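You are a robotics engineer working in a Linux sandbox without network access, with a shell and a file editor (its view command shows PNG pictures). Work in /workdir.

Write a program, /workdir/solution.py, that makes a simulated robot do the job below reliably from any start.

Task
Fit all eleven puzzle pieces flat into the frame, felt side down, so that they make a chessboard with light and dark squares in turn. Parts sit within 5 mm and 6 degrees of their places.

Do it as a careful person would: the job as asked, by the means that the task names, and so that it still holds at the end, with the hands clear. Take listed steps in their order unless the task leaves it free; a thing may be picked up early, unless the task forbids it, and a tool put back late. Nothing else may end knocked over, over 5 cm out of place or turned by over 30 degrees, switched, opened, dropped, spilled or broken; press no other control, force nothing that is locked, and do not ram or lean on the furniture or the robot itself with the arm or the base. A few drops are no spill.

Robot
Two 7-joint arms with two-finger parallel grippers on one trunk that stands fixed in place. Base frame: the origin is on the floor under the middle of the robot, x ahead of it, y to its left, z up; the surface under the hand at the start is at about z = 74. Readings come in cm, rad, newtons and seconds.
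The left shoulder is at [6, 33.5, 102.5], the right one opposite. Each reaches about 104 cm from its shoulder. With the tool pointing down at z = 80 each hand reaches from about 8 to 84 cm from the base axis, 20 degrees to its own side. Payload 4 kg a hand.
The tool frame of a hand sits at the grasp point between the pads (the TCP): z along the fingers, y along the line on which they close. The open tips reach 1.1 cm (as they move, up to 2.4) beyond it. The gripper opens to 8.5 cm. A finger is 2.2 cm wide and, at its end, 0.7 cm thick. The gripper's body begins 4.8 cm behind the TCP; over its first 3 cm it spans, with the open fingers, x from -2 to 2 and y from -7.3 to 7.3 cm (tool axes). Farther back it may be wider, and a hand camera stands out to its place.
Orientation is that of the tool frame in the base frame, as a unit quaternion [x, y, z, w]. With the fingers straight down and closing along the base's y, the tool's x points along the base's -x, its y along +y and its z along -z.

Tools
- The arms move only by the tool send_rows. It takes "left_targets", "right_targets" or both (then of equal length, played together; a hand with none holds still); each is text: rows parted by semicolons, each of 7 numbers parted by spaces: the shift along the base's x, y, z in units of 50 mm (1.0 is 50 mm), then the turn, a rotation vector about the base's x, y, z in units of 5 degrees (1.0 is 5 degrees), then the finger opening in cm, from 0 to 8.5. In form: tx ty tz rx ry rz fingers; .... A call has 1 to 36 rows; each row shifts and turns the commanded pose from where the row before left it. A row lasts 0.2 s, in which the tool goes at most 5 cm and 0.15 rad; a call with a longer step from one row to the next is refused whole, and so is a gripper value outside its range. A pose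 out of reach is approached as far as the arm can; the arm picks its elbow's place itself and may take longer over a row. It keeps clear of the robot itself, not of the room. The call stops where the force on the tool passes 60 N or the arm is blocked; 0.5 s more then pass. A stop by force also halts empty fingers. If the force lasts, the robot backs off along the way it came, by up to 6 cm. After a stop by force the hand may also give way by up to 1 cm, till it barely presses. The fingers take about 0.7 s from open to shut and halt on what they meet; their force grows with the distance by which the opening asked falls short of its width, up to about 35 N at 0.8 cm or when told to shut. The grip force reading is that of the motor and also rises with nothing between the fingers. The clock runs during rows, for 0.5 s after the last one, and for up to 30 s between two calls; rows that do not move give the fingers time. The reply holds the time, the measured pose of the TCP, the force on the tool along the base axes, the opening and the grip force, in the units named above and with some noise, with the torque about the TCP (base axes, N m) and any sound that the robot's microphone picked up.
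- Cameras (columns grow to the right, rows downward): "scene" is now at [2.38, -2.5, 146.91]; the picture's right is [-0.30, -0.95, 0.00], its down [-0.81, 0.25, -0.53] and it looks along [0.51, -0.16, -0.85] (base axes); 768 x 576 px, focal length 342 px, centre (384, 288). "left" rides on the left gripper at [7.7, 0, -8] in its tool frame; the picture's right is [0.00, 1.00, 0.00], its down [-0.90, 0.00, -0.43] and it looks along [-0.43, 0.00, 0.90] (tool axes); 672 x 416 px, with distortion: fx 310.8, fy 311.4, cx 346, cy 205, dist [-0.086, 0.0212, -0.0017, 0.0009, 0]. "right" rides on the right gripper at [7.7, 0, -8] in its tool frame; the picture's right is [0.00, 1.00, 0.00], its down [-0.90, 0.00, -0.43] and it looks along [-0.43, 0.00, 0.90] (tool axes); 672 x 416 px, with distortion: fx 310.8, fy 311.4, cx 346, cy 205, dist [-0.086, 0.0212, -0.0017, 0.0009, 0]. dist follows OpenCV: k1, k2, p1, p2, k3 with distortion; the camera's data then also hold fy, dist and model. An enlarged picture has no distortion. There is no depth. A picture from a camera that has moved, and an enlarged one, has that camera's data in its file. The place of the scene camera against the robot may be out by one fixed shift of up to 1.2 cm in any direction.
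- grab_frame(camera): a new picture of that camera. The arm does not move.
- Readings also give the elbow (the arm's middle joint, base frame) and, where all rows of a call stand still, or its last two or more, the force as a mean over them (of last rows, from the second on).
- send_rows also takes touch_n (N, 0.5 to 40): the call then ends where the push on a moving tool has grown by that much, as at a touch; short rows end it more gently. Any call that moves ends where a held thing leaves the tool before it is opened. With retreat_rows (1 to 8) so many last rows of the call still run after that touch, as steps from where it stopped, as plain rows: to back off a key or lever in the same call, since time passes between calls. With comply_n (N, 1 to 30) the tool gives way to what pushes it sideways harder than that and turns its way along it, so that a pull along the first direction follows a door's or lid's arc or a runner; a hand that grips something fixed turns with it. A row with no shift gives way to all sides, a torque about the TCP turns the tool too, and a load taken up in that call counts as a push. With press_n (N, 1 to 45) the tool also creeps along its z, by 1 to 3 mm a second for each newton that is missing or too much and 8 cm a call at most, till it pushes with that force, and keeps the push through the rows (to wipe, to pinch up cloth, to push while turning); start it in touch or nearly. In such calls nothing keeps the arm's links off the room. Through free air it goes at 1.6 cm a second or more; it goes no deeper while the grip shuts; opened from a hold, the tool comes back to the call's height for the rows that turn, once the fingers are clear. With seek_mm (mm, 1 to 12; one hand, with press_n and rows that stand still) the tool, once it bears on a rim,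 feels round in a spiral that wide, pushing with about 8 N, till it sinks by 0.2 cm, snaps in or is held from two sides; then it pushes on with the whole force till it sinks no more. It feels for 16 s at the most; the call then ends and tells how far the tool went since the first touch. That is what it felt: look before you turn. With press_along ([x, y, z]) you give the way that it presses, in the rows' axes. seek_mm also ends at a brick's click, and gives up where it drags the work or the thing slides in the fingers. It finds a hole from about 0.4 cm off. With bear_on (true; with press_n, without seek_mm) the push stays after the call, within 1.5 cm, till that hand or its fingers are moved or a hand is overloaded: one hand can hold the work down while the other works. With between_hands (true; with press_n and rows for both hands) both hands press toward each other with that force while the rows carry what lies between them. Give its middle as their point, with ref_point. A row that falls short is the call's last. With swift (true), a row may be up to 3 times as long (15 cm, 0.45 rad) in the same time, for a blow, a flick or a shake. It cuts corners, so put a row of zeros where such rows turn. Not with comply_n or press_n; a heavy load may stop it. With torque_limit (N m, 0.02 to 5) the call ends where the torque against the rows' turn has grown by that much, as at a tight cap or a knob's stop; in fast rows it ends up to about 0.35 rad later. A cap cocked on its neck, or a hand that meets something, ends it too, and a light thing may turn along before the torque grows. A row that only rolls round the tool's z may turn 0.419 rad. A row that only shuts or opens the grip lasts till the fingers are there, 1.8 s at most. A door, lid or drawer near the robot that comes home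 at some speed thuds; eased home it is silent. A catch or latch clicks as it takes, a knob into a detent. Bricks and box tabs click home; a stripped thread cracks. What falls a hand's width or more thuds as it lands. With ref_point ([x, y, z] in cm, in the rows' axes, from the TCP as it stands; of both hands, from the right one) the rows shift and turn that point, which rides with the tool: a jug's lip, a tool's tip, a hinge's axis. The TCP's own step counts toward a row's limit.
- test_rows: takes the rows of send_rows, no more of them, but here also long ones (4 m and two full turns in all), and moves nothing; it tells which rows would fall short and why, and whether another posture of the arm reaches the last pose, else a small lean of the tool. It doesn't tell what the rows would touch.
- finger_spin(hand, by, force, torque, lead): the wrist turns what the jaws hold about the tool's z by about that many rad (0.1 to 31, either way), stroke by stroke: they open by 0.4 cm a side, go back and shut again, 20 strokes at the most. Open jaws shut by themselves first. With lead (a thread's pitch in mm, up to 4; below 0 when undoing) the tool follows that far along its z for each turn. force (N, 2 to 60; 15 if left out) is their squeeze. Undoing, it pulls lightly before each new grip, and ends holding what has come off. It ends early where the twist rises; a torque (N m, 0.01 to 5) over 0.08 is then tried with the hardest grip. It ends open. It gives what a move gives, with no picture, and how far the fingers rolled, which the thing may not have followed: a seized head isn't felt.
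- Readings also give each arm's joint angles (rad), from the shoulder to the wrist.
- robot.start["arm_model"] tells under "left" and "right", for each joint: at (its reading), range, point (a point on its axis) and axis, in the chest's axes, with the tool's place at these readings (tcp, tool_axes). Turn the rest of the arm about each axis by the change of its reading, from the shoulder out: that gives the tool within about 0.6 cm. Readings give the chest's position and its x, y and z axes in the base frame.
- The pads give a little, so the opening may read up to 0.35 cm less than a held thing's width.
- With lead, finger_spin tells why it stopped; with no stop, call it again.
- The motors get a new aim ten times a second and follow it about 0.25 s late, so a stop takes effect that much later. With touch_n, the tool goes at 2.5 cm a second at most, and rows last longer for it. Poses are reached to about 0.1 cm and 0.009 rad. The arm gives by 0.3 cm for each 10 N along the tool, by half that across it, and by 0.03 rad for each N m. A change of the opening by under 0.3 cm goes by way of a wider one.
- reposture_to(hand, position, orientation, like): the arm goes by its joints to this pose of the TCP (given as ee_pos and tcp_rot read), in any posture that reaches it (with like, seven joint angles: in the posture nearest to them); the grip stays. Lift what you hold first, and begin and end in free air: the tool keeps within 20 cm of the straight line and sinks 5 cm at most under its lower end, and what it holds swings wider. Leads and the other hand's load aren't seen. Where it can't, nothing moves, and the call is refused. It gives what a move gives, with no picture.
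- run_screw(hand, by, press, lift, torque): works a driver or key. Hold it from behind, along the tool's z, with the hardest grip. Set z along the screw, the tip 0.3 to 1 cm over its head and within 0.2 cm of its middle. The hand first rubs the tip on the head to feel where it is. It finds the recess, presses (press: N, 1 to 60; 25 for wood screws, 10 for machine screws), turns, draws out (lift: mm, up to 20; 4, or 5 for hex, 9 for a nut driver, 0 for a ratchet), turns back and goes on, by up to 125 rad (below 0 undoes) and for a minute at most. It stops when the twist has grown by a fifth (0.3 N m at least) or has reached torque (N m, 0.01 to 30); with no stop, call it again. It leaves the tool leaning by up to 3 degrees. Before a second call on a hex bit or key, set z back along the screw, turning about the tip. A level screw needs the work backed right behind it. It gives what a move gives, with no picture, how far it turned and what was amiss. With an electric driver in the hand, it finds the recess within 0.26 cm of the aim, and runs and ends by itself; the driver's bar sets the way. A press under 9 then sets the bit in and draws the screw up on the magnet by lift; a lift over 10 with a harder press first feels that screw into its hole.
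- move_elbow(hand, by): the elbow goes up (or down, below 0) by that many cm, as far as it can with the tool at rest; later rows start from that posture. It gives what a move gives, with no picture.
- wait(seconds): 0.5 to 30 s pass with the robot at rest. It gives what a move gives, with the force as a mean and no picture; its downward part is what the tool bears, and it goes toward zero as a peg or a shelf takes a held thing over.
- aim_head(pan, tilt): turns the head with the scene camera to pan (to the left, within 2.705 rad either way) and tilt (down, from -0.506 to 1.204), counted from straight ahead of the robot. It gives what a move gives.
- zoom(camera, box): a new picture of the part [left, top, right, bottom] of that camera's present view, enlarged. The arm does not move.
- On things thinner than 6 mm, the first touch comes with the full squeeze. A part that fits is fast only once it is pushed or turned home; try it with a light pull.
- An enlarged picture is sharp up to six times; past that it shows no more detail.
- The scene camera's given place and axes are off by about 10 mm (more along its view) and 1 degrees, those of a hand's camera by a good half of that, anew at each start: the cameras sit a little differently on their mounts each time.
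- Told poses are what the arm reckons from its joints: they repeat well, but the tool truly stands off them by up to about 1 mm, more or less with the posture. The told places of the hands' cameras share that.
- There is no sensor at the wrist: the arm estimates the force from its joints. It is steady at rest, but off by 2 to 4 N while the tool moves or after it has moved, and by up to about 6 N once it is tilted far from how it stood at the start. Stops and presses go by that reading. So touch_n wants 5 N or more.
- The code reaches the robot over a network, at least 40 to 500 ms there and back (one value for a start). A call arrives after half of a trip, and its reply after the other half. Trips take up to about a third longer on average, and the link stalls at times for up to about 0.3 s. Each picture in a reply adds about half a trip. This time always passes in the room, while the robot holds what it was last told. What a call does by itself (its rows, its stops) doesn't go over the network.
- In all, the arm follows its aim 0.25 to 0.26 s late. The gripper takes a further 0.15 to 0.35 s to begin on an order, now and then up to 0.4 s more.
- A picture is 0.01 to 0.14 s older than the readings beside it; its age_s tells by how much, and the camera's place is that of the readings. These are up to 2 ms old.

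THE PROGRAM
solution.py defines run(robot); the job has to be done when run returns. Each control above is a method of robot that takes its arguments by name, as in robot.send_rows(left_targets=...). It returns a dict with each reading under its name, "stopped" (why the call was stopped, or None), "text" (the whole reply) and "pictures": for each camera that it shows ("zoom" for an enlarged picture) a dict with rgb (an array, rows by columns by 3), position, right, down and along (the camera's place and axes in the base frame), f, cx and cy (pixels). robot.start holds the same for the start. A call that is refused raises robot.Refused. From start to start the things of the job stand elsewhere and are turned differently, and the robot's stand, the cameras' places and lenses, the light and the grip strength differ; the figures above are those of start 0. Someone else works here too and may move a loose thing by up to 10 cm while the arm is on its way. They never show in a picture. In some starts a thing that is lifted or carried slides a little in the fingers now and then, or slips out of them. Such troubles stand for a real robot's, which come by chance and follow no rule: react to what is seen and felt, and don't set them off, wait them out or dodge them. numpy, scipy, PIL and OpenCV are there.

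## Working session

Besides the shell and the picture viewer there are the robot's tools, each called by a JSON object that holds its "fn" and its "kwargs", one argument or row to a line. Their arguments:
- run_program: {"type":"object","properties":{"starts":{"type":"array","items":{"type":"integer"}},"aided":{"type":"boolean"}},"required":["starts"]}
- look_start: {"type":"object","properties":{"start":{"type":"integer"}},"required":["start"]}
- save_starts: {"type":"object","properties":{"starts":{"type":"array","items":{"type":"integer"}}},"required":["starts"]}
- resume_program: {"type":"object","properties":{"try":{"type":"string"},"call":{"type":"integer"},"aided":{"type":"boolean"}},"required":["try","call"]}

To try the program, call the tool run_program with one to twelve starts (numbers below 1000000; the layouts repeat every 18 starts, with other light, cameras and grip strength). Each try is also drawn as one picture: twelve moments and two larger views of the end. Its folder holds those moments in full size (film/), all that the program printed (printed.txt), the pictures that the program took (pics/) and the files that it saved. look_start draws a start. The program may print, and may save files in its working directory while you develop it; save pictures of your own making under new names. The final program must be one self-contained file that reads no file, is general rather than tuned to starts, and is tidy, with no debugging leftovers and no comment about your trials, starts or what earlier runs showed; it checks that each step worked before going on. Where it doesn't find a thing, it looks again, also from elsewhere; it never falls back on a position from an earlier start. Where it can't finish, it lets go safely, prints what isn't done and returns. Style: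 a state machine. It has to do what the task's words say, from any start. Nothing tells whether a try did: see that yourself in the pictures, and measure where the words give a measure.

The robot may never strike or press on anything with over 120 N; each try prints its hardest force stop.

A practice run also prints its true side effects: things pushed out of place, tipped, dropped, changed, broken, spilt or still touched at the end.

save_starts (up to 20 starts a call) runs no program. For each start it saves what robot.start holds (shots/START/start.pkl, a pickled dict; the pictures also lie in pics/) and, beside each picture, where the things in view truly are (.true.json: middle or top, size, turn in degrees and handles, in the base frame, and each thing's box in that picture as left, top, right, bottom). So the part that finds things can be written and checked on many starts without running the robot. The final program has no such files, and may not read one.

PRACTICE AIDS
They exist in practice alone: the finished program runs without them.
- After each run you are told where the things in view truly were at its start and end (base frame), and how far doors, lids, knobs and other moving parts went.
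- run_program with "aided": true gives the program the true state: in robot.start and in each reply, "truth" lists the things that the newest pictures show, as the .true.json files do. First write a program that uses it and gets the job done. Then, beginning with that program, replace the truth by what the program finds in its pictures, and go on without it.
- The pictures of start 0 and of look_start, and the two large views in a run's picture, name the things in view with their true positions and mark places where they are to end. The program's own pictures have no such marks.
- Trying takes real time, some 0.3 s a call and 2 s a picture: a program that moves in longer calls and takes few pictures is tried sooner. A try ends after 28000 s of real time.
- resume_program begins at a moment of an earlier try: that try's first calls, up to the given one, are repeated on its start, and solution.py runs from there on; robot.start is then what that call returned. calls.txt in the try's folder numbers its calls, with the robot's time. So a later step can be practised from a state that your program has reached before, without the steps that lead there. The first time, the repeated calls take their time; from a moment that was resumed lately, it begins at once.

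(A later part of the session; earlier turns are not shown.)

```bash
cd /workdir; cat src/e_plan.py
```

```text
# ---------------------------------------------------------------------------------- planning

Move = namedtuple("Move", "index arm number grip spot")     # without a spot, the piece goes into the frame

HOVER = 4.5                         # over the grip, for the last look
CARRY = SEAT + 0.9                  # under a carried piece, over the table
TIP_ROOM = 0.12                     # between the fingertips and what lies in the frame
NEW_GRIP = 4.0                      # the cost of setting a piece down to grip it anew
WITHDRAWN = flat_pose(0, 0, -6.0)   # the hand, drawn back along its fingers from a piece that stands aslant
CALIBRATION_VIEWS = ((22, 0, 0), (15, -75, 18), (15, 0, -14), (15, 0, 7), (15, 75, 0))    # distance, yaw, lean


def roomy_hand(grip):
    return hand_points(grip.width, grip.width + OPEN_BY)


def heading(grip):
    """What grips have in common that come from one side with one lean."""
    return tuple(grip.tool[:3, 0].round(1))


class Planner:
    """Chooses the next piece, its arm and its grip, and the ways of the hands."""

    def __init__(self, world, arms):
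        self.world, self.arms, self.puzzle = world, arms, world.puzzle
        self.failures = Counter()       # by piece, arm and grip
        self.tried_for_calibration = set()
        self.hands = [np.array([place(grip.tool, roomy_hand(grip)) for grip in shape.grips], np.float32)
                      for shape in world.shapes]
        self.rests = [self._rests(index) for index in range(len(world.shapes))]
        self.fitting = [self._fitting(index) for index in range(len(world.shapes))]

    def _rests(self, index):
        """For each grip, how far short of its seat the piece stays for fingers over each other piece and the rim."""
        shape, count = self.world.shapes[index], len(self.world.shapes)
        owners = np.full((16, 16), count)
        for (column, row), owner in self.puzzle.owner.items():
            owners[column + 4, row + 4] = owner
        tops = np.r_[np.full(count, SEAT), RIM]
        rests = np.zeros((len(shape.grips), count + 1), np.float32)
        margins = list(product((-0.2, 0.2), (-0.2, 0.2), (0,)))
        for rest, grip in zip(rests, shape.grips):
            points = place(self.puzzle.slots[index] @ grip.tool,
                           np.concatenate([finger_points(grip.width + extra) for extra in (0, RELEASE_BY)]))
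            points = (points[points[:, 2] < SEAT + TIP_ROOM, None] + margins).reshape(-1, 3)
            under = owners[tuple(square_of(points).T + 4)]
            np.maximum.at(rest, under, tops[under] + TIP_ROOM - points[:, 2])
        rests[:, index] = 0
        return rests

    def _fitting(self, index):
        """The cost of fitting a piece in with each grip, for each set of pieces that lie in the frame."""
        drops = self.rests[index][None, :, -1]
        for rest in self.rests[index].T[:-1]:
            drops = np.concatenate([drops, np.maximum(drops, rest)])
        sets = np.arange(len(drops))
        closed = np.array([(self.puzzle.WALL in near) | (sets & sum(1 << k for k in near if k >= 0) > 0)
                           for near in (self.puzzle.neighbours(index, side) for side in SIDES)], np.float32)
        walls = closed[:2] + closed[2:]
        company = (0.7 * (walls == 2) + 0.5 * (walls == 0)).sum(0)
        open_sides = 4 - closed.sum(0)
        return (company[:, None] + drops * (3 + open_sides[:, None]) + 25 * np.maximum(drops - 1, 0)).astype(np.float32)

    def drop(self, move):
        return self.rests[move.index][move.number, [*self.world.seated, -1]].max()

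    def grip_costs(self, index, arm, grips=()):
        grips = grips or self.world.shapes[index].grips
        return np.array([grip.cost + 3 * self.failures[index, arm.side, heading(grip)] for grip in grips])

    def note_failure(self, move):
        self.failures[move.index, move.arm.side, heading(move.grip)] += 1

    def pick_costs(self, index):
        """For each arm, the cost of each grip on a piece where it lies."""
        world, pose = self.world, self.world.loose[index]
        relief, points = world.relief(index), place(pose, self.hands[index])
        crowding = (NO_WAY * (world.room(widened(relief, 0.25), points) < 0.1)
                    + 2.0 * (world.room(widened(relief, 1.25), points) < 0.1))
        covered = world.room(relief, place(pose, world.shapes[index].tops)) < -0.6
        return {arm: crowding + NO_WAY * covered + self.grip_costs(index, arm) + reach
                for arm, reach in self.reach_costs(index, pose).items()}

    def reach_costs(self, index, pose):
        """For each arm, the cost of reaching a piece in a pose with each grip."""
        tools = pose @ self.world.shapes[index].tools
        return {arm: np.maximum(arm.strain(tools), arm.strain(raised(tools, HOVER))) for arm in self.arms}

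    def order(self, costs):
        """For each piece, the least cost of the whole rest of the job if it comes next."""
        least = {index: (self.fitting[index] + np.float32(cost)).min(1).tolist() for index, cost in costs.items()}
        done = sum(1 << index for index in self.world.seated)
        rest = {}

        def total(present, index):
            after = present | 1 << index
            if after not in rest:
                rest[after] = min((total(after, other) for other in least if not after >> other & 1), default=0.0)
            return least[index][present] + rest[after]

        return {index: total(done, index) for index in least}

    def options(self, frame, picks):
        """The cost of each piece's grips for each arm, taken at once or after a new grip, and the best order."""
        direct, later = {}, {}
        for index, pick in picks.items():
            reach = self.reach_costs(index, frame @ self.puzzle.slots[index])
            first = NEW_GRIP + min(cost.min() for cost in pick.values())
            direct[index] = np.array([pick[arm] + reach[arm] for arm in self.arms])
            later[index] = np.array([first + self.grip_costs(index, arm) + reach[arm] for arm in self.arms])
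        return direct, later, self.order({index: np.minimum(direct[index], later[index]).min(0) for index in picks})

    def choose_turn(self):
        """Turn the board in the frame to the quarter that is easiest to build."""
        picks = {index: self.pick_costs(index) for index in self.world.loose}
        frames = [self.world.frame @ flat_pose(0, 0, 0, k * 90 * DEG) for k in range(4)]
        self.world.frame = min(frames, key=lambda frame: min(self.options(frame, picks)[2].values()))

    def moves(self, among, favourite=None):
        """The moves that could come next for some of the pieces, the best first."""
        world = self.world
        picks = {index: self.pick_costs(index) for index in world.loose}
        direct, later, totals = self.options(world.frame, picks)
        done = sum(1 << index for index in world.seated)
        for index in sorted(among, key=lambda index: totals[index] - 1.0 * (index == favourite)):
            if slope_of(world.loose[index]) > STEEP:
                yield from filter(None, [self.turn_over(index)])
                continue
            at_once, anew = direct[index] + self.fitting[index][done], later[index] + self.fitting[index][done]
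            side, number = np.unravel_index(at_once.argmin(), at_once.shape)
            staged = self.stage(index, picks[index], anew) if anew.min() < at_once.min() else None
            if staged:
                yield staged
            if at_once.min() < NO_WAY:
                yield Move(index, self.arms[side], number, world.shapes[index].grips[number], None)

    def spots(self, index, near):
        """Poses on the free parts of the table, and the cost of each for a piece that comes from nearby."""
        spots, room = self.world.free_spots(index)
        yaws = Rotation.from_rotvec(np.outer(np.arange(0, 360, 20) * DEG, UP)).as_matrix()
        costs = 2 * (1 - ramp(room, 6, 10)) + 0.03 * np.linalg.norm(spots - near[:3, 3], axis=1)
        poses = make_pose(np.tile(yaws, (len(spots), 1, 1)), np.repeat(spots, len(yaws), axis=0))
        return poses, np.repeat(costs, len(yaws))

    def nearest_spot(self, move, pose):
        """Where to put a held piece that cannot go into the frame."""
        poses, costs = self.spots(move.index, pose)
        costs = costs + move.arm.strain(poses @ move.grip.tool) + abs(wrap(yaw_of(poses) - yaw_of(pose)))
        return poses[costs.argmin()] if len(poses) else flattened(pose, self.world.table + THICK)

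    def stage(self, index, picks, finals):
        """The move to a free spot from which the best final grip can be taken."""
        shape = self.world.shapes[index]
        side, final = np.unravel_index(finals.argmin(), finals.shape)
        poses, costs = self.spots(index, self.world.loose[index])
        if finals.min() >= NO_WAY or not len(poses):
            return None
        costs = costs + 2 * self.arms[side].strain(poses @ shape.tools[final])
        best = NO_WAY, None
        for arm in self.arms:
            for number in np.argsort(picks[arm])[:40:3]:
                totals = picks[arm][number] + costs + arm.strain(poses @ shape.tools[number])
                if totals.min() < best[0]:
                    best = totals.min(), Move(index, arm, number, shape.grips[number], poses[totals.argmin()])
        return best[1]

    def turn_over(self, index):
        """The move that stands a tumbled piece on a free spot, as little steep as the hand can."""
        world, shape, pose = self.world, self.world.shapes[index], self.world.loose[index]
        near, wide = (widened(world.relief(index), margin) for margin in (0.25, 1.5))
        spots, spot_costs = self.spots(index, pose)
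        offers = []
        for grip in shape.grips_from_above(pose):
            points = place(grip.tool, roomy_hand(grip))
            upright = make_pose(tool_axes(0, 0), (0, 0, 0)) @ np.linalg.inv(grip.tool)
            tilt = np.clip(slope_of(upright) - 0.9 * STEEP, 0, 80 * DEG)
            aslant = twist(np.r_[0, 0, 0, tilt * unit(np.cross(upright[:3, 2], UP))]) @ upright
            if slope_of(aslant) > 90 * DEG or grip.depth > HOVER or world.room(near, place(pose, points)) < 0.1:
                continue
            corners = place(aslant, shape.corners)
            ends = spots @ flat_pose(*-corners.mean(0)[:2], -THICK - corners[:, 2].min()) @ aslant
            for arm in self.arms:
                costs = (spot_costs + arm.strain(ends @ grip.tool) + arm.strain(ends @ grip.tool @ WITHDRAWN)
                         + 0.3 * abs(wrap(yaw_of(ends @ grip.tool) - yaw_of(pose @ grip.tool)))
                         + arm.strain(np.array([pose, raised(pose, HOVER)]) @ grip.tool).max()
                         + self.grip_costs(index, arm, [grip]) + 2 * tilt + 10 * slope_of(aslant))
                offers += [(costs[k], Move(index, arm, None, grip, ends[k])) for k in np.argsort(costs)[:600:10]
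                           if costs[k] < NO_WAY and world.room(wide, place(ends[k], points)) > 0.4]
        offers.sort(key=lambda offer: offer[0])
        return next((move for _, move in offers[:300] if self.carrying_way(move, pose) is not None), None)

    def lifted(self, index, pose):
        """A pose of a piece, raised to the height at which it is carried."""
        lowest = place(pose, self.world.shapes[index].corners)[:, 2].min()
        return raised(pose, max(self.world.table + CARRY - lowest, 1.0))

    def goal(self, move):
        """Where a move carries its piece."""
        home = self.world.frame @ self.puzzle.slots[move.index]
        return self.lifted(move.index, home if move.spot is None else move.spot)

    def carrying_way(self, move, pose):
        index, arm, _, grip, _ = move
        points = np.r_[hand_points(grip.width), place(np.linalg.inv(grip.tool), self.world.shapes[index].corners)]
        return self.route(arm, self.lifted(index, pose) @ grip.tool, self.goal(move) @ grip.tool, points, index)

    def route(self, arm, start, goal, points, without=None):
        """The easiest way for a hand, and the points that ride with it, over everything on the table."""
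        relief = widened(self.world.relief(without), 1.5)
        best = NO_WAY, None
        for way_round, swing in product((0, -1, 1), (0, 0.5, 1)):
            turn = wrap(yaw_of(goal) - yaw_of(start)) + 2 * np.pi * way_round
            path = glide(start, goal, turn, swing)
            lift = max(0.7 - self.world.room(relief, place(path, points)).min(), 0)
            path = raised(path, lift)
            strain = arm.strain(path)[1:]
            flips = abs(np.diff(arm.posture(path)[2])).max() > 1.5
            cost = (strain[np.argmax(strain < NO_WAY):].max()       # an arm that starts beyond its limits may come back
                    + NO_WAY * (flips or lift > 25) + 0.5 * lift + 0.3 * abs(turn) + 0.5 * swing)
            if without is not None:
                cost += 5 * (1 - map_values(self.world.table_top, path[:, :3, 3]).min())
            if cost < best[0]:
                best = cost, path
        return best[1]

    def easiest(self, tools, costs):
        """The arm and the number of the tool pose, out of several, that are least trouble."""
        totals = np.array([costs + arm.strain(tools) + 0.2 * abs(wrap(yaw_of(tools) - yaw_of(arm.tool)))
                           + 0.02 * np.linalg.norm(tools[:, :3, 3] - arm.tool[:3, 3], axis=1) for arm in self.arms])
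        side, number = np.unravel_index(totals.argmin(), totals.shape)
        return self.arms[side], number

    def blocked(self, tools, points, margin=1.5):
        return NO_WAY * (self.world.room(widened(self.world.relief(), margin), place(tools, points)) < 1)

    def best_view(self, point, distance, others=()):
        """How to look down on a point: straight, or from another side than in some other tool poses."""
        tools = np.array([viewpoint(point, distance, yaw * DEG, lean * DEG)
                          for yaw, lean in product(range(0, 360, 30), (25, 12, 0, 37, 50))])
        costs = self.blocked(tools, hand_points(WIDE_OPEN)) + 2 * abs(tools[:, 2, 0] - np.sin(25 * DEG))
        for other in others:
            costs += 6 * (1 - ramp(np.linalg.norm((tools - other) @ np.r_[CAMERA_AT, 1], axis=1), 0, 14))
        arm, number = self.easiest(tools, costs)
        return arm, tools[number]

    def best_touch(self, index, pose):
        """The arm, tool pose and opening that put the corners of the fingertips on two high squares of a piece."""
        tops = place(pose, self.world.shapes[index].tops)
        tools, openings, costs = [], [], []
        for (first, second), lean in product(permutations(tops, 2), np.array([10, 20, 32]) * DEG):
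            x, y, _ = second - first
            opening, top = np.hypot(x, y) - 0.7, max(first[2], second[2])
            if opening < 5.5:
                axes = tool_axes(np.arctan2(x, -y), lean)
                middle = np.r_[(first + second)[:2] / 2, top]
                tools.append(make_pose(axes, middle + axes @ (PAD, 0, -tip_reach(opening))))
                openings.append(opening)
                costs.append(2 * lean - 0.3 * opening - 3 * top + 0.5 * np.linalg.norm(middle - tops.mean(0)))
        arm, number = self.easiest(np.array(tools), costs + self.blocked(np.array(tools), body_points()))
        return arm, tools[number], openings[number]

    def nudged(self, index, pose):
        """Where to draw a piece: toward its place if it lies in the frame, else toward open table."""
        world = self.world
        goal = world.frame @ self.puzzle.slots[index]
        if not world.over_frame(pose[:3, 3], -1.0):
            poses, costs = self.spots(index, pose)
            goal = flat_pose(*poses[costs.argmin(), :3, 3], yaw_of(pose)) if len(poses) else pose
        shift, turn = (goal[:3, 3] - pose[:3, 3]) * (1, 1, 0), wrap(yaw_of(goal) - yaw_of(pose))
        shift *= min(1, 2.0 / (np.linalg.norm(shift) + 1e-6))
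        return flat_pose(*(pose[:3, 3] + shift), np.clip(turn, -20 * DEG, 20 * DEG)) @ flat_pose(*-pose[:3, 3]) @ pose

    def calibration_views(self, arm):
        """The piece that an arm can look at most easily from several sides, and the tool poses for it."""
        views, costs = {}, {}
        for index, pose in self.world.loose.items():
            x, y, _ = pose[:3, 3] - arm.shoulder
            views[index] = np.array([viewpoint(pose[:3, 3], distance, np.arctan2(y, x) + yaw * DEG, lean * DEG)
                                     for distance, yaw, lean in CALIBRATION_VIEWS])
            costs[index] = (np.max(arm.strain(views[index]) + self.blocked(views[index], hand_points(WIDE_OPEN), 3.0))
                            + 0.02 * abs(np.hypot(x, y) - 48) + 20 * (index in self.tried_for_calibration))
        index = min(costs, key=costs.get)
        return index, views[index]
```

```bash
cd /workdir; cp solution.py tmp/solution_final_028.py; md5sum solution.py
```

```text
45c8ffcd496a125c6fb5d80aa3f5f425  solution.py
```

{"fn": "run_program", "kwargs": {
  "starts": [2012,2013,2014,2015,2016,2017,2018,2019,2020,2021,2022,2023]
}}

```text
start 2012: the program ran to its end; ended at 695 s after 465 calls; force stops 0; side effects: none; picture: runs/028_start2012/film.png
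truly, at the start (base frame, cm): puzzle frame middle [64.3, -9.8, 74.8], turned -94.0 degrees; puzzle piece middle [72.9, -29.9, 74.9], turned -81.0 degrees; puzzle piece middle [45.6, -49.7, 74.9], turned 109.0 degrees; puzzle piece middle [60.6, -37.6, 74.9], turned -148.0 degrees; puzzle piece middle [74.5, 7.9, 74.9], turned -174.0 degrees; puzzle piece middle [47.4, -41.0, 74.9], turned -98.0 degrees; puzzle piece middle [50.9, 11.5, 74.9], turned -171.0 degrees; puzzle piece middle [64.0, 20.0, 74.9], turned -91.0 degrees; puzzle piece middle [55.1, -54.9, 74.9], turned -154.0 degrees; puzzle piece middle [51.0, 22.2, 74.9], turned 112.0 degrees; puzzle piece middle [61.4, 9.6, 74.9], turned 165.0 degrees; puzzle piece middle [46.3, -1.0, 74.9], turned -140.0 degrees; trackball ball middle [70.8, -46.5, 76.5], turned 173.0 degrees; small dish middle [70.8, -46.5, 75.1], turned -95.0 degrees
truly, at the end (base frame, cm): puzzle frame middle [64.4, -9.8, 74.8], turned -94.0 degrees; puzzle piece middle [70.7, -6.2, 75.7], turned 176.0 degrees; puzzle piece middle [67.8, -5.0, 75.7], turned 176.0 degrees; puzzle piece middle [62.9, -3.6, 75.7], turned 176.0 degrees; puzzle piece middle [58.6, -5.4, 75.7], turned 177.0 degrees; puzzle piece middle [60.5, -7.6, 75.7], turned 176.0 degrees; puzzle piece middle [64.5, -8.8, 75.7], turned 176.0 degrees; puzzle piece middle [69.3, -11.1, 75.7], turned 175.0 degrees; puzzle piece middle [59.2, -12.5, 75.7], turned 176.0 degrees; puzzle piece middle [69.1, -15.2, 75.7], turned 176.0 degrees; puzzle piece middle [65.0, -14.9, 75.7], turned 175.0 degrees; puzzle piece middle [60.0, -15.6, 75.7], turned 176.0 degrees; gear cover middle [49.7, -70.0, 75.3], turned -90.0 degrees; new gear middle [59.7, -66.0, 76.0], turned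 -90.0 degrees; gear holder middle [59.7, -70.0, 75.0], turned -90.0 degrees; trackball ball middle [70.8, -46.5, 76.5], turned 173.0 degrees
Piece .DL/.LD/LD. slipped in the fingers or out of them.
Piece .D./DL./LDL slipped in the fingers or out of them.
Piece .DL/DLD/..L slipped in the fingers or out of them.
All eleven pieces lie in the frame.

start 2013: the program ran to its end; ended at 605 s after 377 calls; force stops 0; side effects: none; picture: runs/028_start2013/film.png
truly, at the start (base frame, cm): puzzle frame middle [65.5, -15.9, 74.8], turned 88.0 degrees; puzzle piece middle [72.9, -37.3, 74.9], turned -86.0 degrees; puzzle piece middle [54.7, -62.6, 74.9], turned 32.0 degrees; puzzle piece middle [58.6, -32.1, 74.9], turned 7.0 degrees; puzzle piece middle [53.0, 2.0, 74.9], turned 58.0 degrees; puzzle piece middle [58.6, -42.2, 74.9], turned -117.0 degrees; puzzle piece middle [59.5, 10.8, 74.9], turned 81.0 degrees; puzzle piece middle [75.3, 5.9, 74.9], turned 103.0 degrees; puzzle piece middle [58.9, -51.5, 74.9], turned 100.0 degrees; puzzle piece middle [77.4, 21.1, 74.9], turned 153.0 degrees; puzzle piece middle [49.7, -13.5, 74.9], turned -94.0 degrees; puzzle piece middle [86.1, -25.0, 74.9], turned 5.0 degrees
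truly, at the end (base frame, cm): puzzle frame middle [65.6, -15.9, 74.8], turned 88.0 degrees; puzzle piece middle [59.3, -19.7, 75.7], turned -2.0 degrees; puzzle piece middle [62.3, -20.8, 75.7], turned -2.0 degrees; puzzle piece middle [67.4, -22.0, 75.7], turned -1.0 degrees; puzzle piece middle [71.5, -20.1, 75.7], turned -2.0 degrees; puzzle piece middle [69.5, -18.1, 75.7], turned -2.0 degrees; puzzle piece middle [65.6, -16.9, 75.7], turned -2.0 degrees; puzzle piece middle [60.6, -14.7, 75.7], turned -3.0 degrees; puzzle piece middle [70.7, -13.1, 75.7], turned -2.0 degrees; puzzle piece middle [60.7, -10.7, 75.7], turned -2.0 degrees; puzzle piece middle [64.8, -10.8, 75.7], turned -2.0 degrees; puzzle piece middle [69.8, -10.0, 75.7], turned -2.0 degrees; gear cover middle [54.7, -75.0, 75.3], turned -90.0 degrees
All eleven pieces lie in the frame.

start 2014: the program ran to its end; ended at 719 s after 475 calls; force stops 0; side effects: none; picture: runs/028_start2014/film.png
truly, at the start (base frame, cm): puzzle frame middle [59.5, -7.0, 74.8], turned 106.0 degrees; puzzle piece middle [78.4, -24.7, 74.9], turned 52.0 degrees; puzzle piece middle [53.4, -48.9, 74.9], turned -120.0 degrees; puzzle piece middle [39.0, -24.8, 74.9], turned -96.0 degrees; puzzle piece middle [41.8, 13.4, 74.9], turned -14.0 degrees; puzzle piece middle [49.7, -29.6, 74.9], turned -57.0 degrees; puzzle piece middle [52.0, 16.3, 74.9], turned -28.0 degrees; puzzle piece middle [61.4, 12.5, 74.9], turned 81.0 degrees; puzzle piece middle [37.5, -41.1, 74.9], turned 38.0 degrees; puzzle piece middle [70.6, 24.8, 74.9], turned -78.0 degrees; puzzle piece middle [36.3, -0.5, 74.9], turned -178.0 degrees; puzzle piece middle [37.8, -13.5, 74.9], turned 52.0 degrees
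truly, at the end (base frame, cm): puzzle frame middle [59.5, -7.0, 74.8], turned 106.0 degrees; puzzle piece middle [54.7, -12.4, 75.7], turned 16.0 degrees; puzzle piece middle [58.0, -12.7, 75.7], turned 16.0 degrees; puzzle piece middle [63.2, -12.2, 75.7], turned 16.0 degrees; puzzle piece middle [66.4, -9.0, 75.7], turned 16.0 degrees; puzzle piece middle [63.9, -7.6, 75.7], turned 16.0 degrees; puzzle piece middle [59.8, -7.9, 75.7], turned 16.0 degrees; puzzle piece middle [54.4, -7.4, 75.7], turned 16.0 degrees; puzzle piece middle [63.5, -2.6, 75.7], turned 16.0 degrees; puzzle piece middle [53.3, -3.5, 75.7], turned 16.0 degrees; puzzle piece middle [57.2, -2.4, 75.7], turned 16.0 degrees; puzzle piece middle [61.6, 0.0, 75.7], turned 16.0 degrees; new gear middle [49.7, -61.0, 76.0], turned -90.0 degrees; gear cover middle [39.7, -65.0, 75.3], turned -90.0 degrees; gear holder middle [49.7, -65.0, 75.0], turned -90.0 degrees; output gear middle [49.7, -69.0, 76.9], turned -90.0 degrees
All eleven pieces lie in the frame.

start 2015: the program ran to its end; ended at 732 s after 397 calls; force stops 0; side effects: none; picture: runs/028_start2015/film.png
truly, at the start (base frame, cm): puzzle frame middle [54.2, -17.3, 74.8], turned 2.0 degrees; puzzle piece middle [77.1, -15.9, 74.9], turned -38.0 degrees; puzzle piece middle [71.3, -29.0, 74.9], turned 162.0 degrees; puzzle piece middle [56.1, -34.2, 74.9], turned 177.0 degrees; puzzle piece middle [59.0, 11.5, 74.9], turned -126.0 degrees; puzzle piece middle [48.0, -43.3, 74.9], turned -31.0 degrees; puzzle piece middle [78.0, 21.9, 74.9], turned -154.0 degrees; puzzle piece middle [48.6, 25.3, 74.9], turned 166.0 degrees; puzzle piece middle [48.7, -59.0, 74.9], turned -111.0 degrees; puzzle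 piece middle [80.4, 10.7, 74.9], turned 114.0 degrees; puzzle piece middle [44.4, 15.2, 74.9], turned 63.0 degrees; puzzle piece middle [49.4, 0.4, 74.9], turned -146.0 degrees; trackball ball middle [61.2, -43.6, 76.5], turned -152.0 degrees; small dish middle [61.2, -43.6, 75.1], turned -60.0 degrees
truly, at the end (base frame, cm): puzzle frame middle [54.2, -17.3, 74.8], turned 2.0 degrees; puzzle piece middle [60.1, -13.2, 75.7], turned -178.0 degrees; puzzle piece middle [57.1, -12.2, 75.7], turned -178.0 degrees; puzzle piece middle [52.0, -11.3, 75.7], turned -178.0 degrees; puzzle piece middle [48.0, -13.5, 75.7], turned -179.0 degrees; puzzle piece middle [50.1, -15.4, 75.7], turned -178.0 degrees; puzzle piece middle [54.2, -16.3, 75.7], turned -178.0 degrees; puzzle piece middle [59.3, -18.2, 75.7], turned -178.0 degrees; puzzle piece middle [49.3, -20.6, 75.7], turned -178.0 degrees; puzzle piece middle [59.4, -22.2, 75.7], turned -178.0 degrees; puzzle piece middle [55.3, -22.4, 75.7], turned -178.0 degrees; puzzle piece middle [50.4, -23.5, 75.7], turned -178.0 degrees; trackball ball middle [61.2, -43.6, 76.5], turned -152.0 degrees; gear cover middle [49.7, -70.0, 75.3], turned -90.0 degrees; small dish middle [61.2, -43.6, 75.1], turned -60.0 degrees; new gear middle [59.7, -66.0, 76.0], turned -90.0 degrees
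All eleven pieces lie in the frame.

start 2016: the program ran to its end; ended at 701 s after 403 calls; force stops 0; side effects: none; picture: runs/028_start2016/film.png
truly, at the start (base frame, cm): puzzle frame middle [48.7, -12.0, 74.8], turned -90.0 degrees; puzzle piece middle [32.5, -1.5, 74.9], turned 86.0 degrees; puzzle piece middle [57.8, -40.7, 74.9], turned 13.0 degrees; puzzle piece middle [71.8, -16.2, 74.9], turned 116.0 degrees; puzzle piece middle [69.1, 5.9, 74.9], turned -149.0 degrees; puzzle piece middle [31.3, -35.9, 74.9], turned -59.0 degrees; puzzle piece middle [42.4, 18.3, 74.9], turned -68.0 degrees; puzzle piece middle [57.3, 25.7, 74.9], turned 13.0 degrees; puzzle piece middle [42.8, -50.9, 74.9], turned 146.0 degrees; puzzle piece middle [32.2, 8.3, 74.9], turned -91.0 degrees; puzzle piece middle [32.0, -21.9, 74.9], turned -127.0 degrees; puzzle piece middle [41.3, 7.4, 74.9], turned -63.0 degrees; trackball ball middle [44.3, -39.1, 76.5], turned 152.0 degrees; small dish middle [44.3, -39.1, 75.1], turned -116.0 degrees; new gear middle [44.7, -66.0, 76.0], turned -90.0 degrees
truly, at the end (base frame, cm): puzzle frame middle [48.7, -12.0, 74.8], turned -90.0 degrees; puzzle piece middle [44.7, -5.9, 75.7], turned -90.0 degrees; puzzle piece middle [43.7, -9.0, 75.7], turned -90.0 degrees; puzzle piece middle [42.7, -14.0, 75.7], turned -90.0 degrees; puzzle piece middle [44.8, -18.0, 75.7], turned -90.0 degrees; puzzle piece middle [46.8, -16.0, 75.7], turned -90.0 degrees; puzzle piece middle [47.7, -12.0, 75.7], turned -90.0 degrees; puzzle piece middle [49.7, -6.9, 75.7], turned -90.0 degrees; puzzle piece middle [51.8, -17.0, 75.7], turned -90.0 degrees; puzzle piece middle [53.7, -6.9, 75.7], turned -90.0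 degrees; puzzle piece middle [53.8, -11.1, 75.7], turned -90.0 degrees; puzzle piece middle [54.8, -16.0, 75.7], turned -90.0 degrees; trackball ball middle [44.3, -39.1, 76.5], turned 152.0 degrees; small dish middle [44.3, -39.1, 75.1], turned -116.0 degrees; new gear middle [44.7, -66.0, 76.0], turned -90.0 degrees; gear cover middle [34.7, -70.0, 75.3], turned -90.0 degrees
All eleven pieces lie in the frame.

start 2017: the program ran to its end; ended at 590 s after 399 calls; force stops 0; side effects: none; picture: runs/028_start2017/film.png
truly, at the start (base frame, cm): puzzle frame middle [42.0, -15.4, 74.8], turned -97.0 degrees; puzzle piece middle [31.8, -36.2, 74.9], turned -116.0 degrees; puzzle piece middle [44.6, -41.6, 74.9], turned 159.0 degrees; puzzle piece middle [66.7, -20.7, 74.9], turned -151.0 degrees; puzzle piece middle [43.9, 12.9, 74.9], turned -103.0 degrees; puzzle piece middle [51.4, -32.7, 74.9], turned 70.0 degrees; puzzle piece middle [52.9, 24.9, 74.9], turned -139.0 degrees; puzzle piece middle [32.1, 22.7, 74.9], turned -120.0 degrees; puzzle piece middle [32.2, -52.4, 74.9], turned 147.0 degrees; puzzle piece middle [55.1, 11.6, 74.9], turned 175.0 degrees; puzzle piece middle [62.4, -6.3, 74.9], turned 53.0 degrees; puzzle piece middle [33.0, 6.1, 74.9], turned -89.0 degrees; trackball ball middle [55.8, -44.7, 76.5], turned 141.0 degrees; small dish middle [55.8, -44.7, 75.1], turned -127.0 degrees
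truly, at the end (base frame, cm): puzzle frame middle [42.0, -15.5, 74.8], turned -97.0 degrees; puzzle piece middle [48.5, -12.4, 75.7], turned 173.0 degrees; puzzle piece middle [45.6, -11.0, 75.7], turned 172.0 degrees; puzzle piece middle [40.8, -9.2, 75.7], turned 173.0 degrees; puzzle piece middle [36.5, -10.8, 75.7], turned 173.0 degrees; puzzle piece middle [38.2, -13.0, 75.7], turned 173.0 degrees; puzzle piece middle [42.1, -14.5, 75.7], turned 172.0 degrees; puzzle piece middle [46.8, -17.1, 75.7], turned 172.0 degrees; puzzle piece middle [36.6, -17.8, 75.7], turned 173.0 degrees; puzzle piece middle [46.3, -21.1, 75.7], turned 173.0 degrees; puzzle piece middle [42.2, -20.5, 75.7], turned 173.0 degrees; puzzle piece middle [37.2, -21.0, 75.7], turned 173.0 degrees; trackball ball middle [55.8, -44.7, 76.5], turned 141.0 degrees; new gear middle [44.7, -66.0, 76.0], turned -90.0 degrees; small dish middle [55.8, -44.7, 75.1], turned -127.0 degrees; gear cover middle [34.7, -70.0, 75.3], turned -90.0 degrees
All eleven pieces lie in the frame.

start 2018: the program ran to its end; ended at 596 s after 415 calls; force stops 0; side effects: none; picture: runs/028_start2018/film.png
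truly, at the start (base frame, cm): puzzle frame middle [68.6, 0.2, 74.8], turned 166.0 degrees; puzzle piece middle [46.9, -28.1, 74.9], turned 173.0 degrees; puzzle piece middle [34.4, -47.8, 74.9], turned 17.0 degrees; puzzle piece middle [46.7, -18.1, 74.9], turned -36.0 degrees; puzzle piece middle [43.4, 0.4, 74.9], turned -88.0 degrees; puzzle piece middle [44.9, -55.9, 74.9], turned -111.0 degrees; puzzle piece middle [69.6, 20.7, 74.9], turned 115.0 degrees; puzzle piece middle [33.0, -2.6, 74.9], turned 10.0 degrees; puzzle piece middle [34.4, -32.2, 74.9], turned -46.0 degrees; puzzle piece middle [43.1, 20.0, 74.9], turned -70.0 degrees; puzzle piece middle [36.7, -13.3, 74.9], turned -41.0 degrees; puzzle piece middle [29.7, 21.2, 74.9], turned 91.0 degrees; trackball ball middle [61.8, -48.9, 76.5], turned -153.0 degrees; small dish middle [61.8, -48.9, 75.1], turned -61.0 degrees
truly, at the end (base frame, cm): puzzle frame middle [68.6, 0.1, 74.8], turned 166.0 degrees; puzzle piece middle [75.4, 2.6, 75.7], turned 167.0 degrees; puzzle piece middle [72.7, 4.3, 75.7], turned 166.0 degrees; puzzle piece middle [68.1, 6.5, 75.7], turned 166.0 degrees; puzzle piece middle [63.6, 5.3, 75.7], turned 166.0 degrees; puzzle piece middle [65.2, 2.9, 75.7], turned 166.0 degrees; puzzle piece middle [68.8, 1.1, 75.7], turned 166.0 degrees; puzzle piece middle [73.2, -2.1, 75.7], turned 166.0 degrees; puzzle piece middle [63.0, -1.7, 75.7], turned 166.0 degrees; puzzle piece middle [72.3, -5.9, 75.7], turned 166.0 degrees; puzzle piece middle [68.4, -5.0, 75.7], turned 166.0 degrees; puzzle piece middle [63.2, -4.8, 75.7], turned 166.0 degrees; new gear middle [44.7, -66.0, 76.0], turned -90.0 degrees; trackball ball middle [61.8, -48.9, 76.5], turned -153.0 degrees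; gear cover middle [34.7, -70.0, 75.3], turned -90.0 degrees; gear holder middle [44.7, -70.0, 75.0], turned -90.0 degrees
All eleven pieces lie in the frame.

start 2019: the program ran to its end; ended at 730 s after 448 calls; force stops 0; side effects: none; picture: runs/028_start2019/film.png
truly, at the start (base frame, cm): puzzle frame middle [53.3, -11.2, 74.8], turned -94.0 degrees; puzzle piece middle [50.9, -25.6, 74.9], turned 82.0 degrees; puzzle piece middle [44.8, -47.4, 74.9], turned -89.0 degrees; puzzle piece middle [66.9, -28.8, 74.9], turned 106.0 degrees; puzzle piece middle [49.0, 24.1, 74.9], turned -14.0 degrees; puzzle piece middle [35.4, -27.3, 74.9], turned 2.0 degrees; puzzle piece middle [36.4, -16.7, 74.9], turned 30.0 degrees; puzzle piece middle [70.7, 29.5, 74.9], turned -73.0 degrees; puzzle piece middle [47.8, -34.5, 74.9], turned 160.0 degrees; puzzle piece middle [38.2, 28.4, 74.9], turned -108.0 degrees; puzzle piece middle [38.4, 4.4, 74.9], turned -88.0 degrees; puzzle piece middle [59.6, 7.3, 74.9], turned -29.0 degrees; trackball ball middle [60.0, -44.4, 76.5], turned 154.0 degrees; small dish middle [60.0, -44.4, 75.1], turned -114.0 degrees; new gear middle [49.7, -61.0, 76.0], turned -90.0 degrees; gear holder middle [49.7, -65.0, 75.0], turned -90.0 degrees
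truly, at the end (base frame, cm): puzzle frame middle [53.3, -11.2, 74.8], turned -94.0 degrees; puzzle piece middle [56.9, -17.5, 75.7], turned 86.0 degrees; puzzle piece middle [58.1, -14.6, 75.7], turned 87.0 degrees; puzzle piece middle [59.5, -9.6, 75.7], turned 87.0 degrees; puzzle piece middle [57.6, -5.5, 75.7], turned 87.0 degrees; puzzle piece middle [55.5, -7.4, 75.7], turned 87.0 degrees; puzzle piece middle [54.3, -11.3, 75.7], turned 86.0 degrees; puzzle piece middle [52.0, -16.2, 75.7], turned 86.0 degrees; puzzle piece middle [50.6, -6.0, 75.7], turned 86.0 degrees; puzzle piece middle [47.9, -15.9, 75.7], turned 86.0 degrees; puzzle piece middle [48.3, -11.9, 75.7], turned 86.0 degrees; puzzle piece middle [47.5, -6.8, 75.7], turned 86.0 degrees; new gear middle [49.7, -61.0, 76.0], turned -90.0 degrees; gear cover middle [39.7, -65.0, 75.3], turned -90.0 degrees; trackball ball middle [60.0, -44.4, 76.5], turned 154.0 degrees; gear holder middle [49.7, -65.0, 75.0], turned -90.0 degrees
Piece .DL/DLD/..L slipped in the fingers or out of them.
Piece LDL/DL./L.. slipped in the fingers or out of them.
Piece LDL/DL./L.. slipped in the fingers or out of them.
All eleven pieces lie in the frame.

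start 2020: the program ran to its end; ended at 516 s after 388 calls; force stops 0; side effects: none; picture: runs/028_start2020/film.png
truly, at the start (base frame, cm): puzzle frame middle [49.4, -3.2, 74.8], turned -82.0 degrees; puzzle piece middle [47.5, -19.5, 74.9], turned -99.0 degrees; puzzle piece middle [50.5, -43.2, 74.9], turned -158.0 degrees; puzzle piece middle [40.4, -28.1, 74.9], turned 1.0 degrees; puzzle piece middle [33.5, 25.2, 74.9], turned 28.0 degrees; puzzle piece middle [31.2, -41.5, 74.9], turned -53.0 degrees; puzzle piece middle [68.7, 27.9, 74.9], turned -127.0 degrees; puzzle piece middle [43.2, 29.7, 74.9], turned 45.0 degrees; puzzle piece middle [66.7, -20.9, 74.9], turned -102.0 degrees; puzzle piece middle [38.5, 13.3, 74.9], turned -67.0 degrees; puzzle piece middle [30.5, 4.2, 74.9], turned 175.0 degrees; puzzle piece middle [63.4, 17.4, 74.9], turned 22.0 degrees; trackball ball middle [63.4, -33.5, 76.5], turned 167.0 degrees; small dish middle [63.4, -33.5, 75.1], turned -101.0 degrees
truly, at the end (base frame, cm): puzzle frame middle [49.4, -3.2, 74.8], turned -82.0 degrees; puzzle piece middle [44.0, -7.9, 75.7], turned 8.0 degrees; puzzle piece middle [47.1, -8.4, 75.7], turned 7.0 degrees; puzzle piece middle [52.2, -8.9, 75.7], turned 7.0 degrees; puzzle piece middle [56.0, -6.2, 75.7], turned 8.0 degrees; puzzle piece middle [53.7, -4.5, 75.7], turned 7.0 degrees; puzzle piece middle [49.6, -4.1, 75.7], turned 7.0 degrees; puzzle piece middle [44.4, -2.8, 75.7], turned 8.0 degrees; puzzle piece middle [54.1, 0.6, 75.7], turned 8.0 degrees; puzzle piece middle [43.8, 1.2, 75.7], turned 7.0 degrees; puzzle piece middle [47.9, 1.7, 75.7], turned 8.0 degrees; puzzle piece middle [52.7, 3.4, 75.7], turned 8.0 degrees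; new gear middle [44.7, -56.0, 76.0], turned -90.0 degrees; gear cover middle [34.7, -60.0, 75.3], turned -90.0 degrees; output gear middle [44.7, -64.0, 76.9], turned -90.0 degrees; gear holder middle [44.7, -60.0, 75.0], turned -90.0 degrees
All eleven pieces lie in the frame.

start 2021: the program ran to its end; ended at 725 s after 400 calls; force stops 0; side effects: none; picture: runs/028_start2021/film.png
truly, at the start (base frame, cm): puzzle frame middle [69.6, -0.2, 74.8], turned 3.0 degrees; puzzle piece middle [61.4, -15.7, 74.9], turned -72.0 degrees; puzzle piece middle [56.9, -39.8, 74.9], turned 61.0 degrees; puzzle piece middle [82.0, -21.2, 74.9], turned 68.0 degrees; puzzle piece middle [74.0, 17.9, 74.9], turned 32.0 degrees; puzzle piece middle [55.5, -28.8, 74.9], turned -94.0 degrees; puzzle piece middle [47.7, 35.8, 74.9], turned -138.0 degrees; puzzle piece middle [61.8, 20.6, 74.9], turned -90.0 degrees; puzzle piece middle [47.9, 4.6, 74.9], turned 61.0 degrees; puzzle piece middle [58.1, 30.7, 74.9], turned -62.0 degrees; puzzle piece middle [50.6, -6.3, 74.9], turned -125.0 degrees; puzzle piece middle [48.4, 18.3, 74.9], turned 97.0 degrees
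truly, at the end (base frame, cm): puzzle frame middle [69.6, -0.2, 74.8], turned 3.0 degrees; puzzle piece middle [75.5, 4.2, 75.7], turned -177.0 degrees; puzzle piece middle [72.3, 5.0, 75.7], turned -177.0 degrees; puzzle piece middle [67.3, 5.7, 75.7], turned -176.0 degrees; puzzle piece middle [63.4, 3.4, 75.7], turned -176.0 degrees; puzzle piece middle [65.5, 1.6, 75.7], turned -177.0 degrees; puzzle piece middle [69.5, 0.8, 75.7], turned -177.0 degrees; puzzle piece middle [74.6, -0.9, 75.7], turned -177.0 degrees; puzzle piece middle [64.7, -3.5, 75.7], turned -177.0 degrees; puzzle piece middle [74.9, -4.9, 75.7], turned -178.0 degrees; puzzle piece middle [70.8, -5.2, 75.7], turned -176.0 degrees; puzzle piece middle [65.9, -6.5, 75.7], turned -177.0 degrees; gear cover middle [49.7, -60.0, 75.3], turned -90.0 degrees; new gear middle [59.7, -56.0, 76.0], turned -90.0 degrees; output gear middle [59.7, -64.0, 76.9], turned -90.0 degrees; gear holder middle [59.7, -60.0, 75.0], turned -90.0 degrees
Piece .D/DL/.D/.L slipped in the fingers or out of them.
All eleven pieces lie in the frame.

start 2022: the program ran to its end; ended at 618 s after 417 calls; force stops 0; side effects: none; picture: runs/028_start2022/film.png
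truly, at the start (base frame, cm): puzzle frame middle [77.7, -5.5, 74.8], turned -101.0 degrees; puzzle piece middle [59.4, -11.1, 74.9], turned -149.0 degrees; puzzle piece middle [56.3, -22.4, 74.9], turned -33.0 degrees; puzzle piece middle [63.4, -41.2, 74.9], turned 9.0 degrees; puzzle piece middle [79.3, 22.0, 74.9], turned 106.0 degrees; puzzle piece middle [71.9, -26.0, 74.9], turned 103.0 degrees; puzzle piece middle [51.1, 9.4, 74.9], turned 97.0 degrees; puzzle piece middle [57.5, 29.2, 74.9], turned -81.0 degrees; puzzle piece middle [54.3, -1.2, 74.9], turned 14.0 degrees; puzzle piece middle [67.3, 34.3, 74.9], turned -41.0 degrees; puzzle piece middle [55.1, 18.0, 74.9], turned 4.0 degrees; puzzle piece middle [64.2, 12.2, 74.9], turned -60.0 degrees; trackball ball middle [76.0, -41.1, 76.5], turned -157.0 degrees; small dish middle [76.0, -41.1, 75.1], turned -65.0 degrees
truly, at the end (base frame, cm): puzzle frame middle [77.7, -5.5, 74.8], turned -101.0 degrees; puzzle piece middle [70.9, -8.3, 75.7], turned -11.0 degrees; puzzle piece middle [73.8, -9.9, 75.7], turned -10.0 degrees; puzzle piece middle [78.6, -11.8, 75.7], turned -11.0 degrees; puzzle piece middle [82.9, -10.6, 75.7], turned -11.0 degrees; puzzle piece middle [81.4, -8.2, 75.7], turned -11.0 degrees; puzzle piece middle [77.6, -6.5, 75.7], turned -11.0 degrees; puzzle piece middle [72.9, -3.6, 75.7], turned -11.0 degrees; puzzle piece middle [83.2, -3.5, 75.7], turned -11.0 degrees; puzzle piece middle [73.7, 0.4, 75.7], turned -11.0 degrees; puzzle piece middle [77.7, -0.4, 75.7], turned -11.0 degrees; puzzle piece middle [82.9, -0.4, 75.7], turned -11.0 degrees; gear cover middle [54.7, -60.0, 75.3], turned -90.0 degrees; new gear middle [64.7, -56.0, 76.0], turned -90.0 degrees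; output gear middle [64.7, -64.0, 76.9], turned -90.0 degrees; gear holder middle [64.7, -60.0, 75.0], turned -90.0 degrees
All eleven pieces lie in the frame.

start 2023: the program ran to its end; ended at 632 s after 386 calls; force stops 0; side effects: none; picture: runs/028_start2023/film.png
truly, at the start (base frame, cm): puzzle frame middle [54.7, 0.8, 74.8], turned -176.0 degrees; puzzle piece middle [64.4, -34.0, 74.9], turned 32.0 degrees; puzzle piece middle [51.0, -47.5, 74.9], turned 56.0 degrees; puzzle piece middle [49.6, -28.7, 74.9], turned -108.0 degrees; puzzle piece middle [74.5, -11.9, 74.9], turned 36.0 degrees; puzzle piece middle [51.5, -18.7, 74.9], turned 94.0 degrees; puzzle piece middle [49.8, 25.8, 74.9], turned -20.0 degrees; puzzle piece middle [57.8, 33.6, 74.9], turned 96.0 degrees; puzzle piece middle [62.3, -18.2, 74.9], turned -20.0 degrees; puzzle piece middle [76.2, 25.3, 74.9], turned -22.0 degrees; puzzle piece middle [66.6, 19.2, 74.9], turned 117.0 degrees; puzzle piece middle [81.4, 4.7, 74.9], turned -34.0 degrees
truly, at the end (base frame, cm): puzzle frame middle [54.7, 0.8, 74.8], turned -176.0 degrees; puzzle piece middle [50.3, 6.6, 75.7], turned -85.0 degrees; puzzle piece middle [49.5, 3.5, 75.7], turned -85.0 degrees; puzzle piece middle [48.9, -1.6, 75.7], turned -85.0 degrees; puzzle piece middle [51.2, -5.5, 75.7], turned -86.0 degrees; puzzle piece middle [53.0, -3.3, 75.7], turned -86.0 degrees; puzzle piece middle [53.8, 0.7, 75.7], turned -86.0 degrees; puzzle piece middle [55.3, 5.9, 75.7], turned -86.0 degrees; puzzle piece middle [58.2, -4.0, 75.7], turned -86.0 degrees; puzzle piece middle [59.4, 6.3, 75.7], turned -86.0 degrees; puzzle piece middle [59.7, 2.2, 75.7], turned -85.0 degrees; puzzle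 piece middle [61.1, -2.7, 75.7], turned -86.0 degrees; gear cover middle [49.7, -65.0, 75.3], turned -90.0 degrees; new gear middle [59.7, -61.0, 76.0], turned -90.0 degrees; gear holder middle [59.7, -65.0, 75.0], turned -90.0 degrees; output gear middle [59.7, -69.0, 76.9], turned -90.0 degrees
All eleven pieces lie in the frame.
```

```bash
cd /workdir; ls runs/028_start2012 runs/028_start2012/pics | head -40; ls runs/028_start2012/pics | tail -4; cat runs/028_start2012/printed.txt | cut -c1-300; head -20 runs/028_start2012/calls.txt | cut -c1-200
```

```text
runs/028_start2012:
calls.txt
film
film.png
pics
printed.txt
solution.py

runs/028_start2012/pics:
000_left.json
000_left.png
000_right.json
000_right.png
000_scene.json
000_scene.png
006_scene.json
006_scene.png
007_zoom.json
007_zoom.png
008_zoom.json
008_zoom.png
009_zoom.json
009_zoom.png
010_zoom.json
010_zoom.png
011_zoom.json
011_zoom.png
012_zoom.json
012_zoom.png
016_zoom.json
016_zoom.png
019_zoom.json
019_zoom.png
023_zoom.json
023_zoom.png
026_zoom.json
026_zoom.png
030_zoom.json
030_zoom.png
042_zoom.json
506_zoom.json
506_zoom.png
509_zoom.json
509_zoom.png
Piece .DL/.LD/LD. slipped in the fingers or out of them.
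Piece .D./DL./LDL slipped in the fingers or out of them.
Piece .DL/DLD/..L slipped in the fingers or out of them.
All eleven pieces lie in the frame.
1 17.7 s reposture_to
2 25.6 s reposture_to
3 26.9 s aim_head
4 27.1 s grab_frame
5 27.5 s zoom
6 27.9 s zoom
7 28.2 s zoom
8 28.6 s zoom
9 28.9 s zoom
10 29.3 s zoom
11 30.8 s test_rows
12 34.5 s send_rows
13 34.6 s zoom
14 35.3 s test_rows
15 38.6 s send_rows
16 38.7 s zoom
17 39.4 s test_rows
18 42.9 s send_rows
19 43.2 s zoom
20 43.8 s test_rows
```

```bash
cd /workdir; cat > tmp/ends028.txt <<'E'
2012 64.4 -9.8 -94 | 70.7 -6.2 176; 67.8 -5.0 176; 62.9 -3.6 176; 58.6 -5.4 177; 60.5 -7.6 176; 64.5 -8.8 176; 69.3 -11.1 175; 59.2 -12.5 176; 69.1 -15.2 176; 65.0 -14.9 175; 60.0 -15.6 176
2013 65.6 -15.9 88 | 59.3 -19.7 -2; 62.3 -20.8 -2; 67.4 -22.0 -1; 71.5 -20.1 -2; 69.5 -18.1 -2; 65.6 -16.9 -2; 60.6 -14.7 -3; 70.7 -13.1 -2; 60.7 -10.7 -2; 64.8 -10.8 -2; 69.8 -10.0 -2
2014 59.5 -7.0 106 | 54.7 -12.4 16; 58.0 -12.7 16; 63.2 -12.2 16; 66.4 -9.0 16; 63.9 -7.6 16; 59.8 -7.9 16; 54.4 -7.4 16; 63.5 -2.6 16; 53.3 -3.5 16; 57.2 -2.4 16; 61.6 0.0 16
2015 54.2 -17.3 2 | 60.1 -13.2 -178; 57.1 -12.2 -178; 52.0 -11.3 -178; 48.0 -13.5 -179; 50.1 -15.4 -178; 54.2 -16.3 -178; 59.3 -18.2 -178; 49.3 -20.6 -178; 59.4 -22.2 -178; 55.3 -22.4 -178; 50.4 -23.5 -178
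2016 48.7 -12.0 -90 | 44.7 -5.9 -90; 43.7 -9.0 -90; 42.7 -14.0 -90; 44.8 -18.0 -90; 46.8 -16.0 -90; 47.7 -12.0 -90; 49.7 -6.9 -90; 51.8 -17.0 -90; 53.7 -6.9 -90; 53.8 -11.1 -90; 54.8 -16.0 -90
2017 42.0 -15.5 -97 | 48.5 -12.4 173; 45.6 -11.0 172; 40.8 -9.2 173; 36.5 -10.8 173; 38.2 -13.0 173; 42.1 -14.5 172; 46.8 -17.1 172; 36.6 -17.8 173; 46.3 -21.1 173; 42.2 -20.5 173; 37.2 -21.0 173
2018 68.6 0.1 166 | 75.4 2.6 167; 72.7 4.3 166; 68.1 6.5 166; 63.6 5.3 166; 65.2 2.9 166; 68.8 1.1 166; 73.2 -2.1 166; 63.0 -1.7 166; 72.3 -5.9 166; 68.4 -5.0 166; 63.2 -4.8 166
2019 53.3 -11.2 -94 | 56.9 -17.5 86; 58.1 -14.6 87; 59.5 -9.6 87; 57.6 -5.5 87; 55.5 -7.4 87; 54.3 -11.3 86; 52.0 -16.2 86; 50.6 -6.0 86; 47.9 -15.9 86; 48.3 -11.9 86; 47.5 -6.8 86
2020 49.4 -3.2 -82 | 44.0 -7.9 8; 47.1 -8.4 7; 52.2 -8.9 7; 56.0 -6.2 8; 53.7 -4.5 7; 49.6 -4.1 7; 44.4 -2.8 8; 54.1 0.6 8; 43.8 1.2 7; 47.9 1.7 8; 52.7 3.4 8
2021 69.6 -0.2 3 | 75.5 4.2 -177; 72.3 5.0 -177; 67.3 5.7 -176; 63.4 3.4 -176; 65.5 1.6 -177; 69.5 0.8 -177; 74.6 -0.9 -177; 64.7 -3.5 -177; 74.9 -4.9 -178; 70.8 -5.2 -176; 65.9 -6.5 -177
2022 77.7 -5.5 -101 | 70.9 -8.3 -11; 73.8 -9.9 -10; 78.6 -11.8 -11; 82.9 -10.6 -11; 81.4 -8.2 -11; 77.6 -6.5 -11; 72.9 -3.6 -11; 83.2 -3.5 -11; 73.7 0.4 -11; 77.7 -0.4 -11; 82.9 -0.4 -11
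2023 54.7 0.8 -176 | 50.3 6.6 -85; 49.5 3.5 -85; 48.9 -1.6 -85; 51.2 -5.5 -86; 53.0 -3.3 -86; 53.8 0.7 -86; 55.3 5.9 -86; 58.2 -4.0 -86; 59.4 6.3 -86; 59.7 2.2 -85; 61.1 -2.7 -86
E
cat > dev/t_ends.py <<'E'
import sys, glob, json, numpy as np, cv2
ideal=np.array([(-6,-4),(-3,-5),(2,-6),(6,-4),(4,-2),(0,-1),(-5,1),(5,3),(-5,5),(-1,5),(4,6)],float)
tiles=[]
for line in open(sys.argv[1]):
    a,b=line.split('|'); s,fx,fy,fa=map(float,a.split()); P=np.array([list(map(float,p.split())) for p in b.split(';')])
    q=fa+90*round(((P[0,2]-fa))/90); t=np.radians(q); R=np.array([[np.cos(t),-np.sin(t)],[np.sin(t),np.cos(t)]])
    d=np.linalg.norm((P[:,:2]-(fx,fy))@R-ideal,axis=1); ang=abs((P[:,2]-q+180)%360-180)
    print(int(s),'max shift mm %.1f'%(10*d.max()),'max turn',ang.max())
    f=sorted(glob.glob(f'runs/{sys.argv[2]}_start{int(s)}/pics/*_zoom.png'))[-1]
    im=cv2.imread(f); im=cv2.resize(im,(480,int(480*im.shape[0]/im.shape[1])),interpolation=cv2.INTER_AREA)
    cv2.putText(im,str(int(s)),(4,18),0,0.6,(255,255,255),2); tiles.append(im)
while len(tiles)%3: tiles.append(tiles[0]*0)
cv2.imwrite(f'tmp/ends{sys.argv[2]}.png',np.vstack([np.hstack(tiles[i:i+3]) for i in range(0,len(tiles),3)]))
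E
python dev/t_ends.py tmp/ends028.txt 028
```

```text
2012 max shift mm 1.1 max turn 1.0
2013 max shift mm 1.6 max turn 1.0
2014 max shift mm 2.2 max turn 0.0
2015 max shift mm 1.6 max turn 1.0
2016 max shift mm 1.4 max turn 0.0
2017 max shift mm 2.0 max turn 1.0
2018 max shift mm 2.0 max turn 1.0
2019 max shift mm 1.1 max turn 1.0
2020 max shift mm 2.1 max turn 1.0
2021 max shift mm 1.5 max turn 1.0
2022 max shift mm 1.6 max turn 1.0
2023 max shift mm 1.7 max turn 1.0
```

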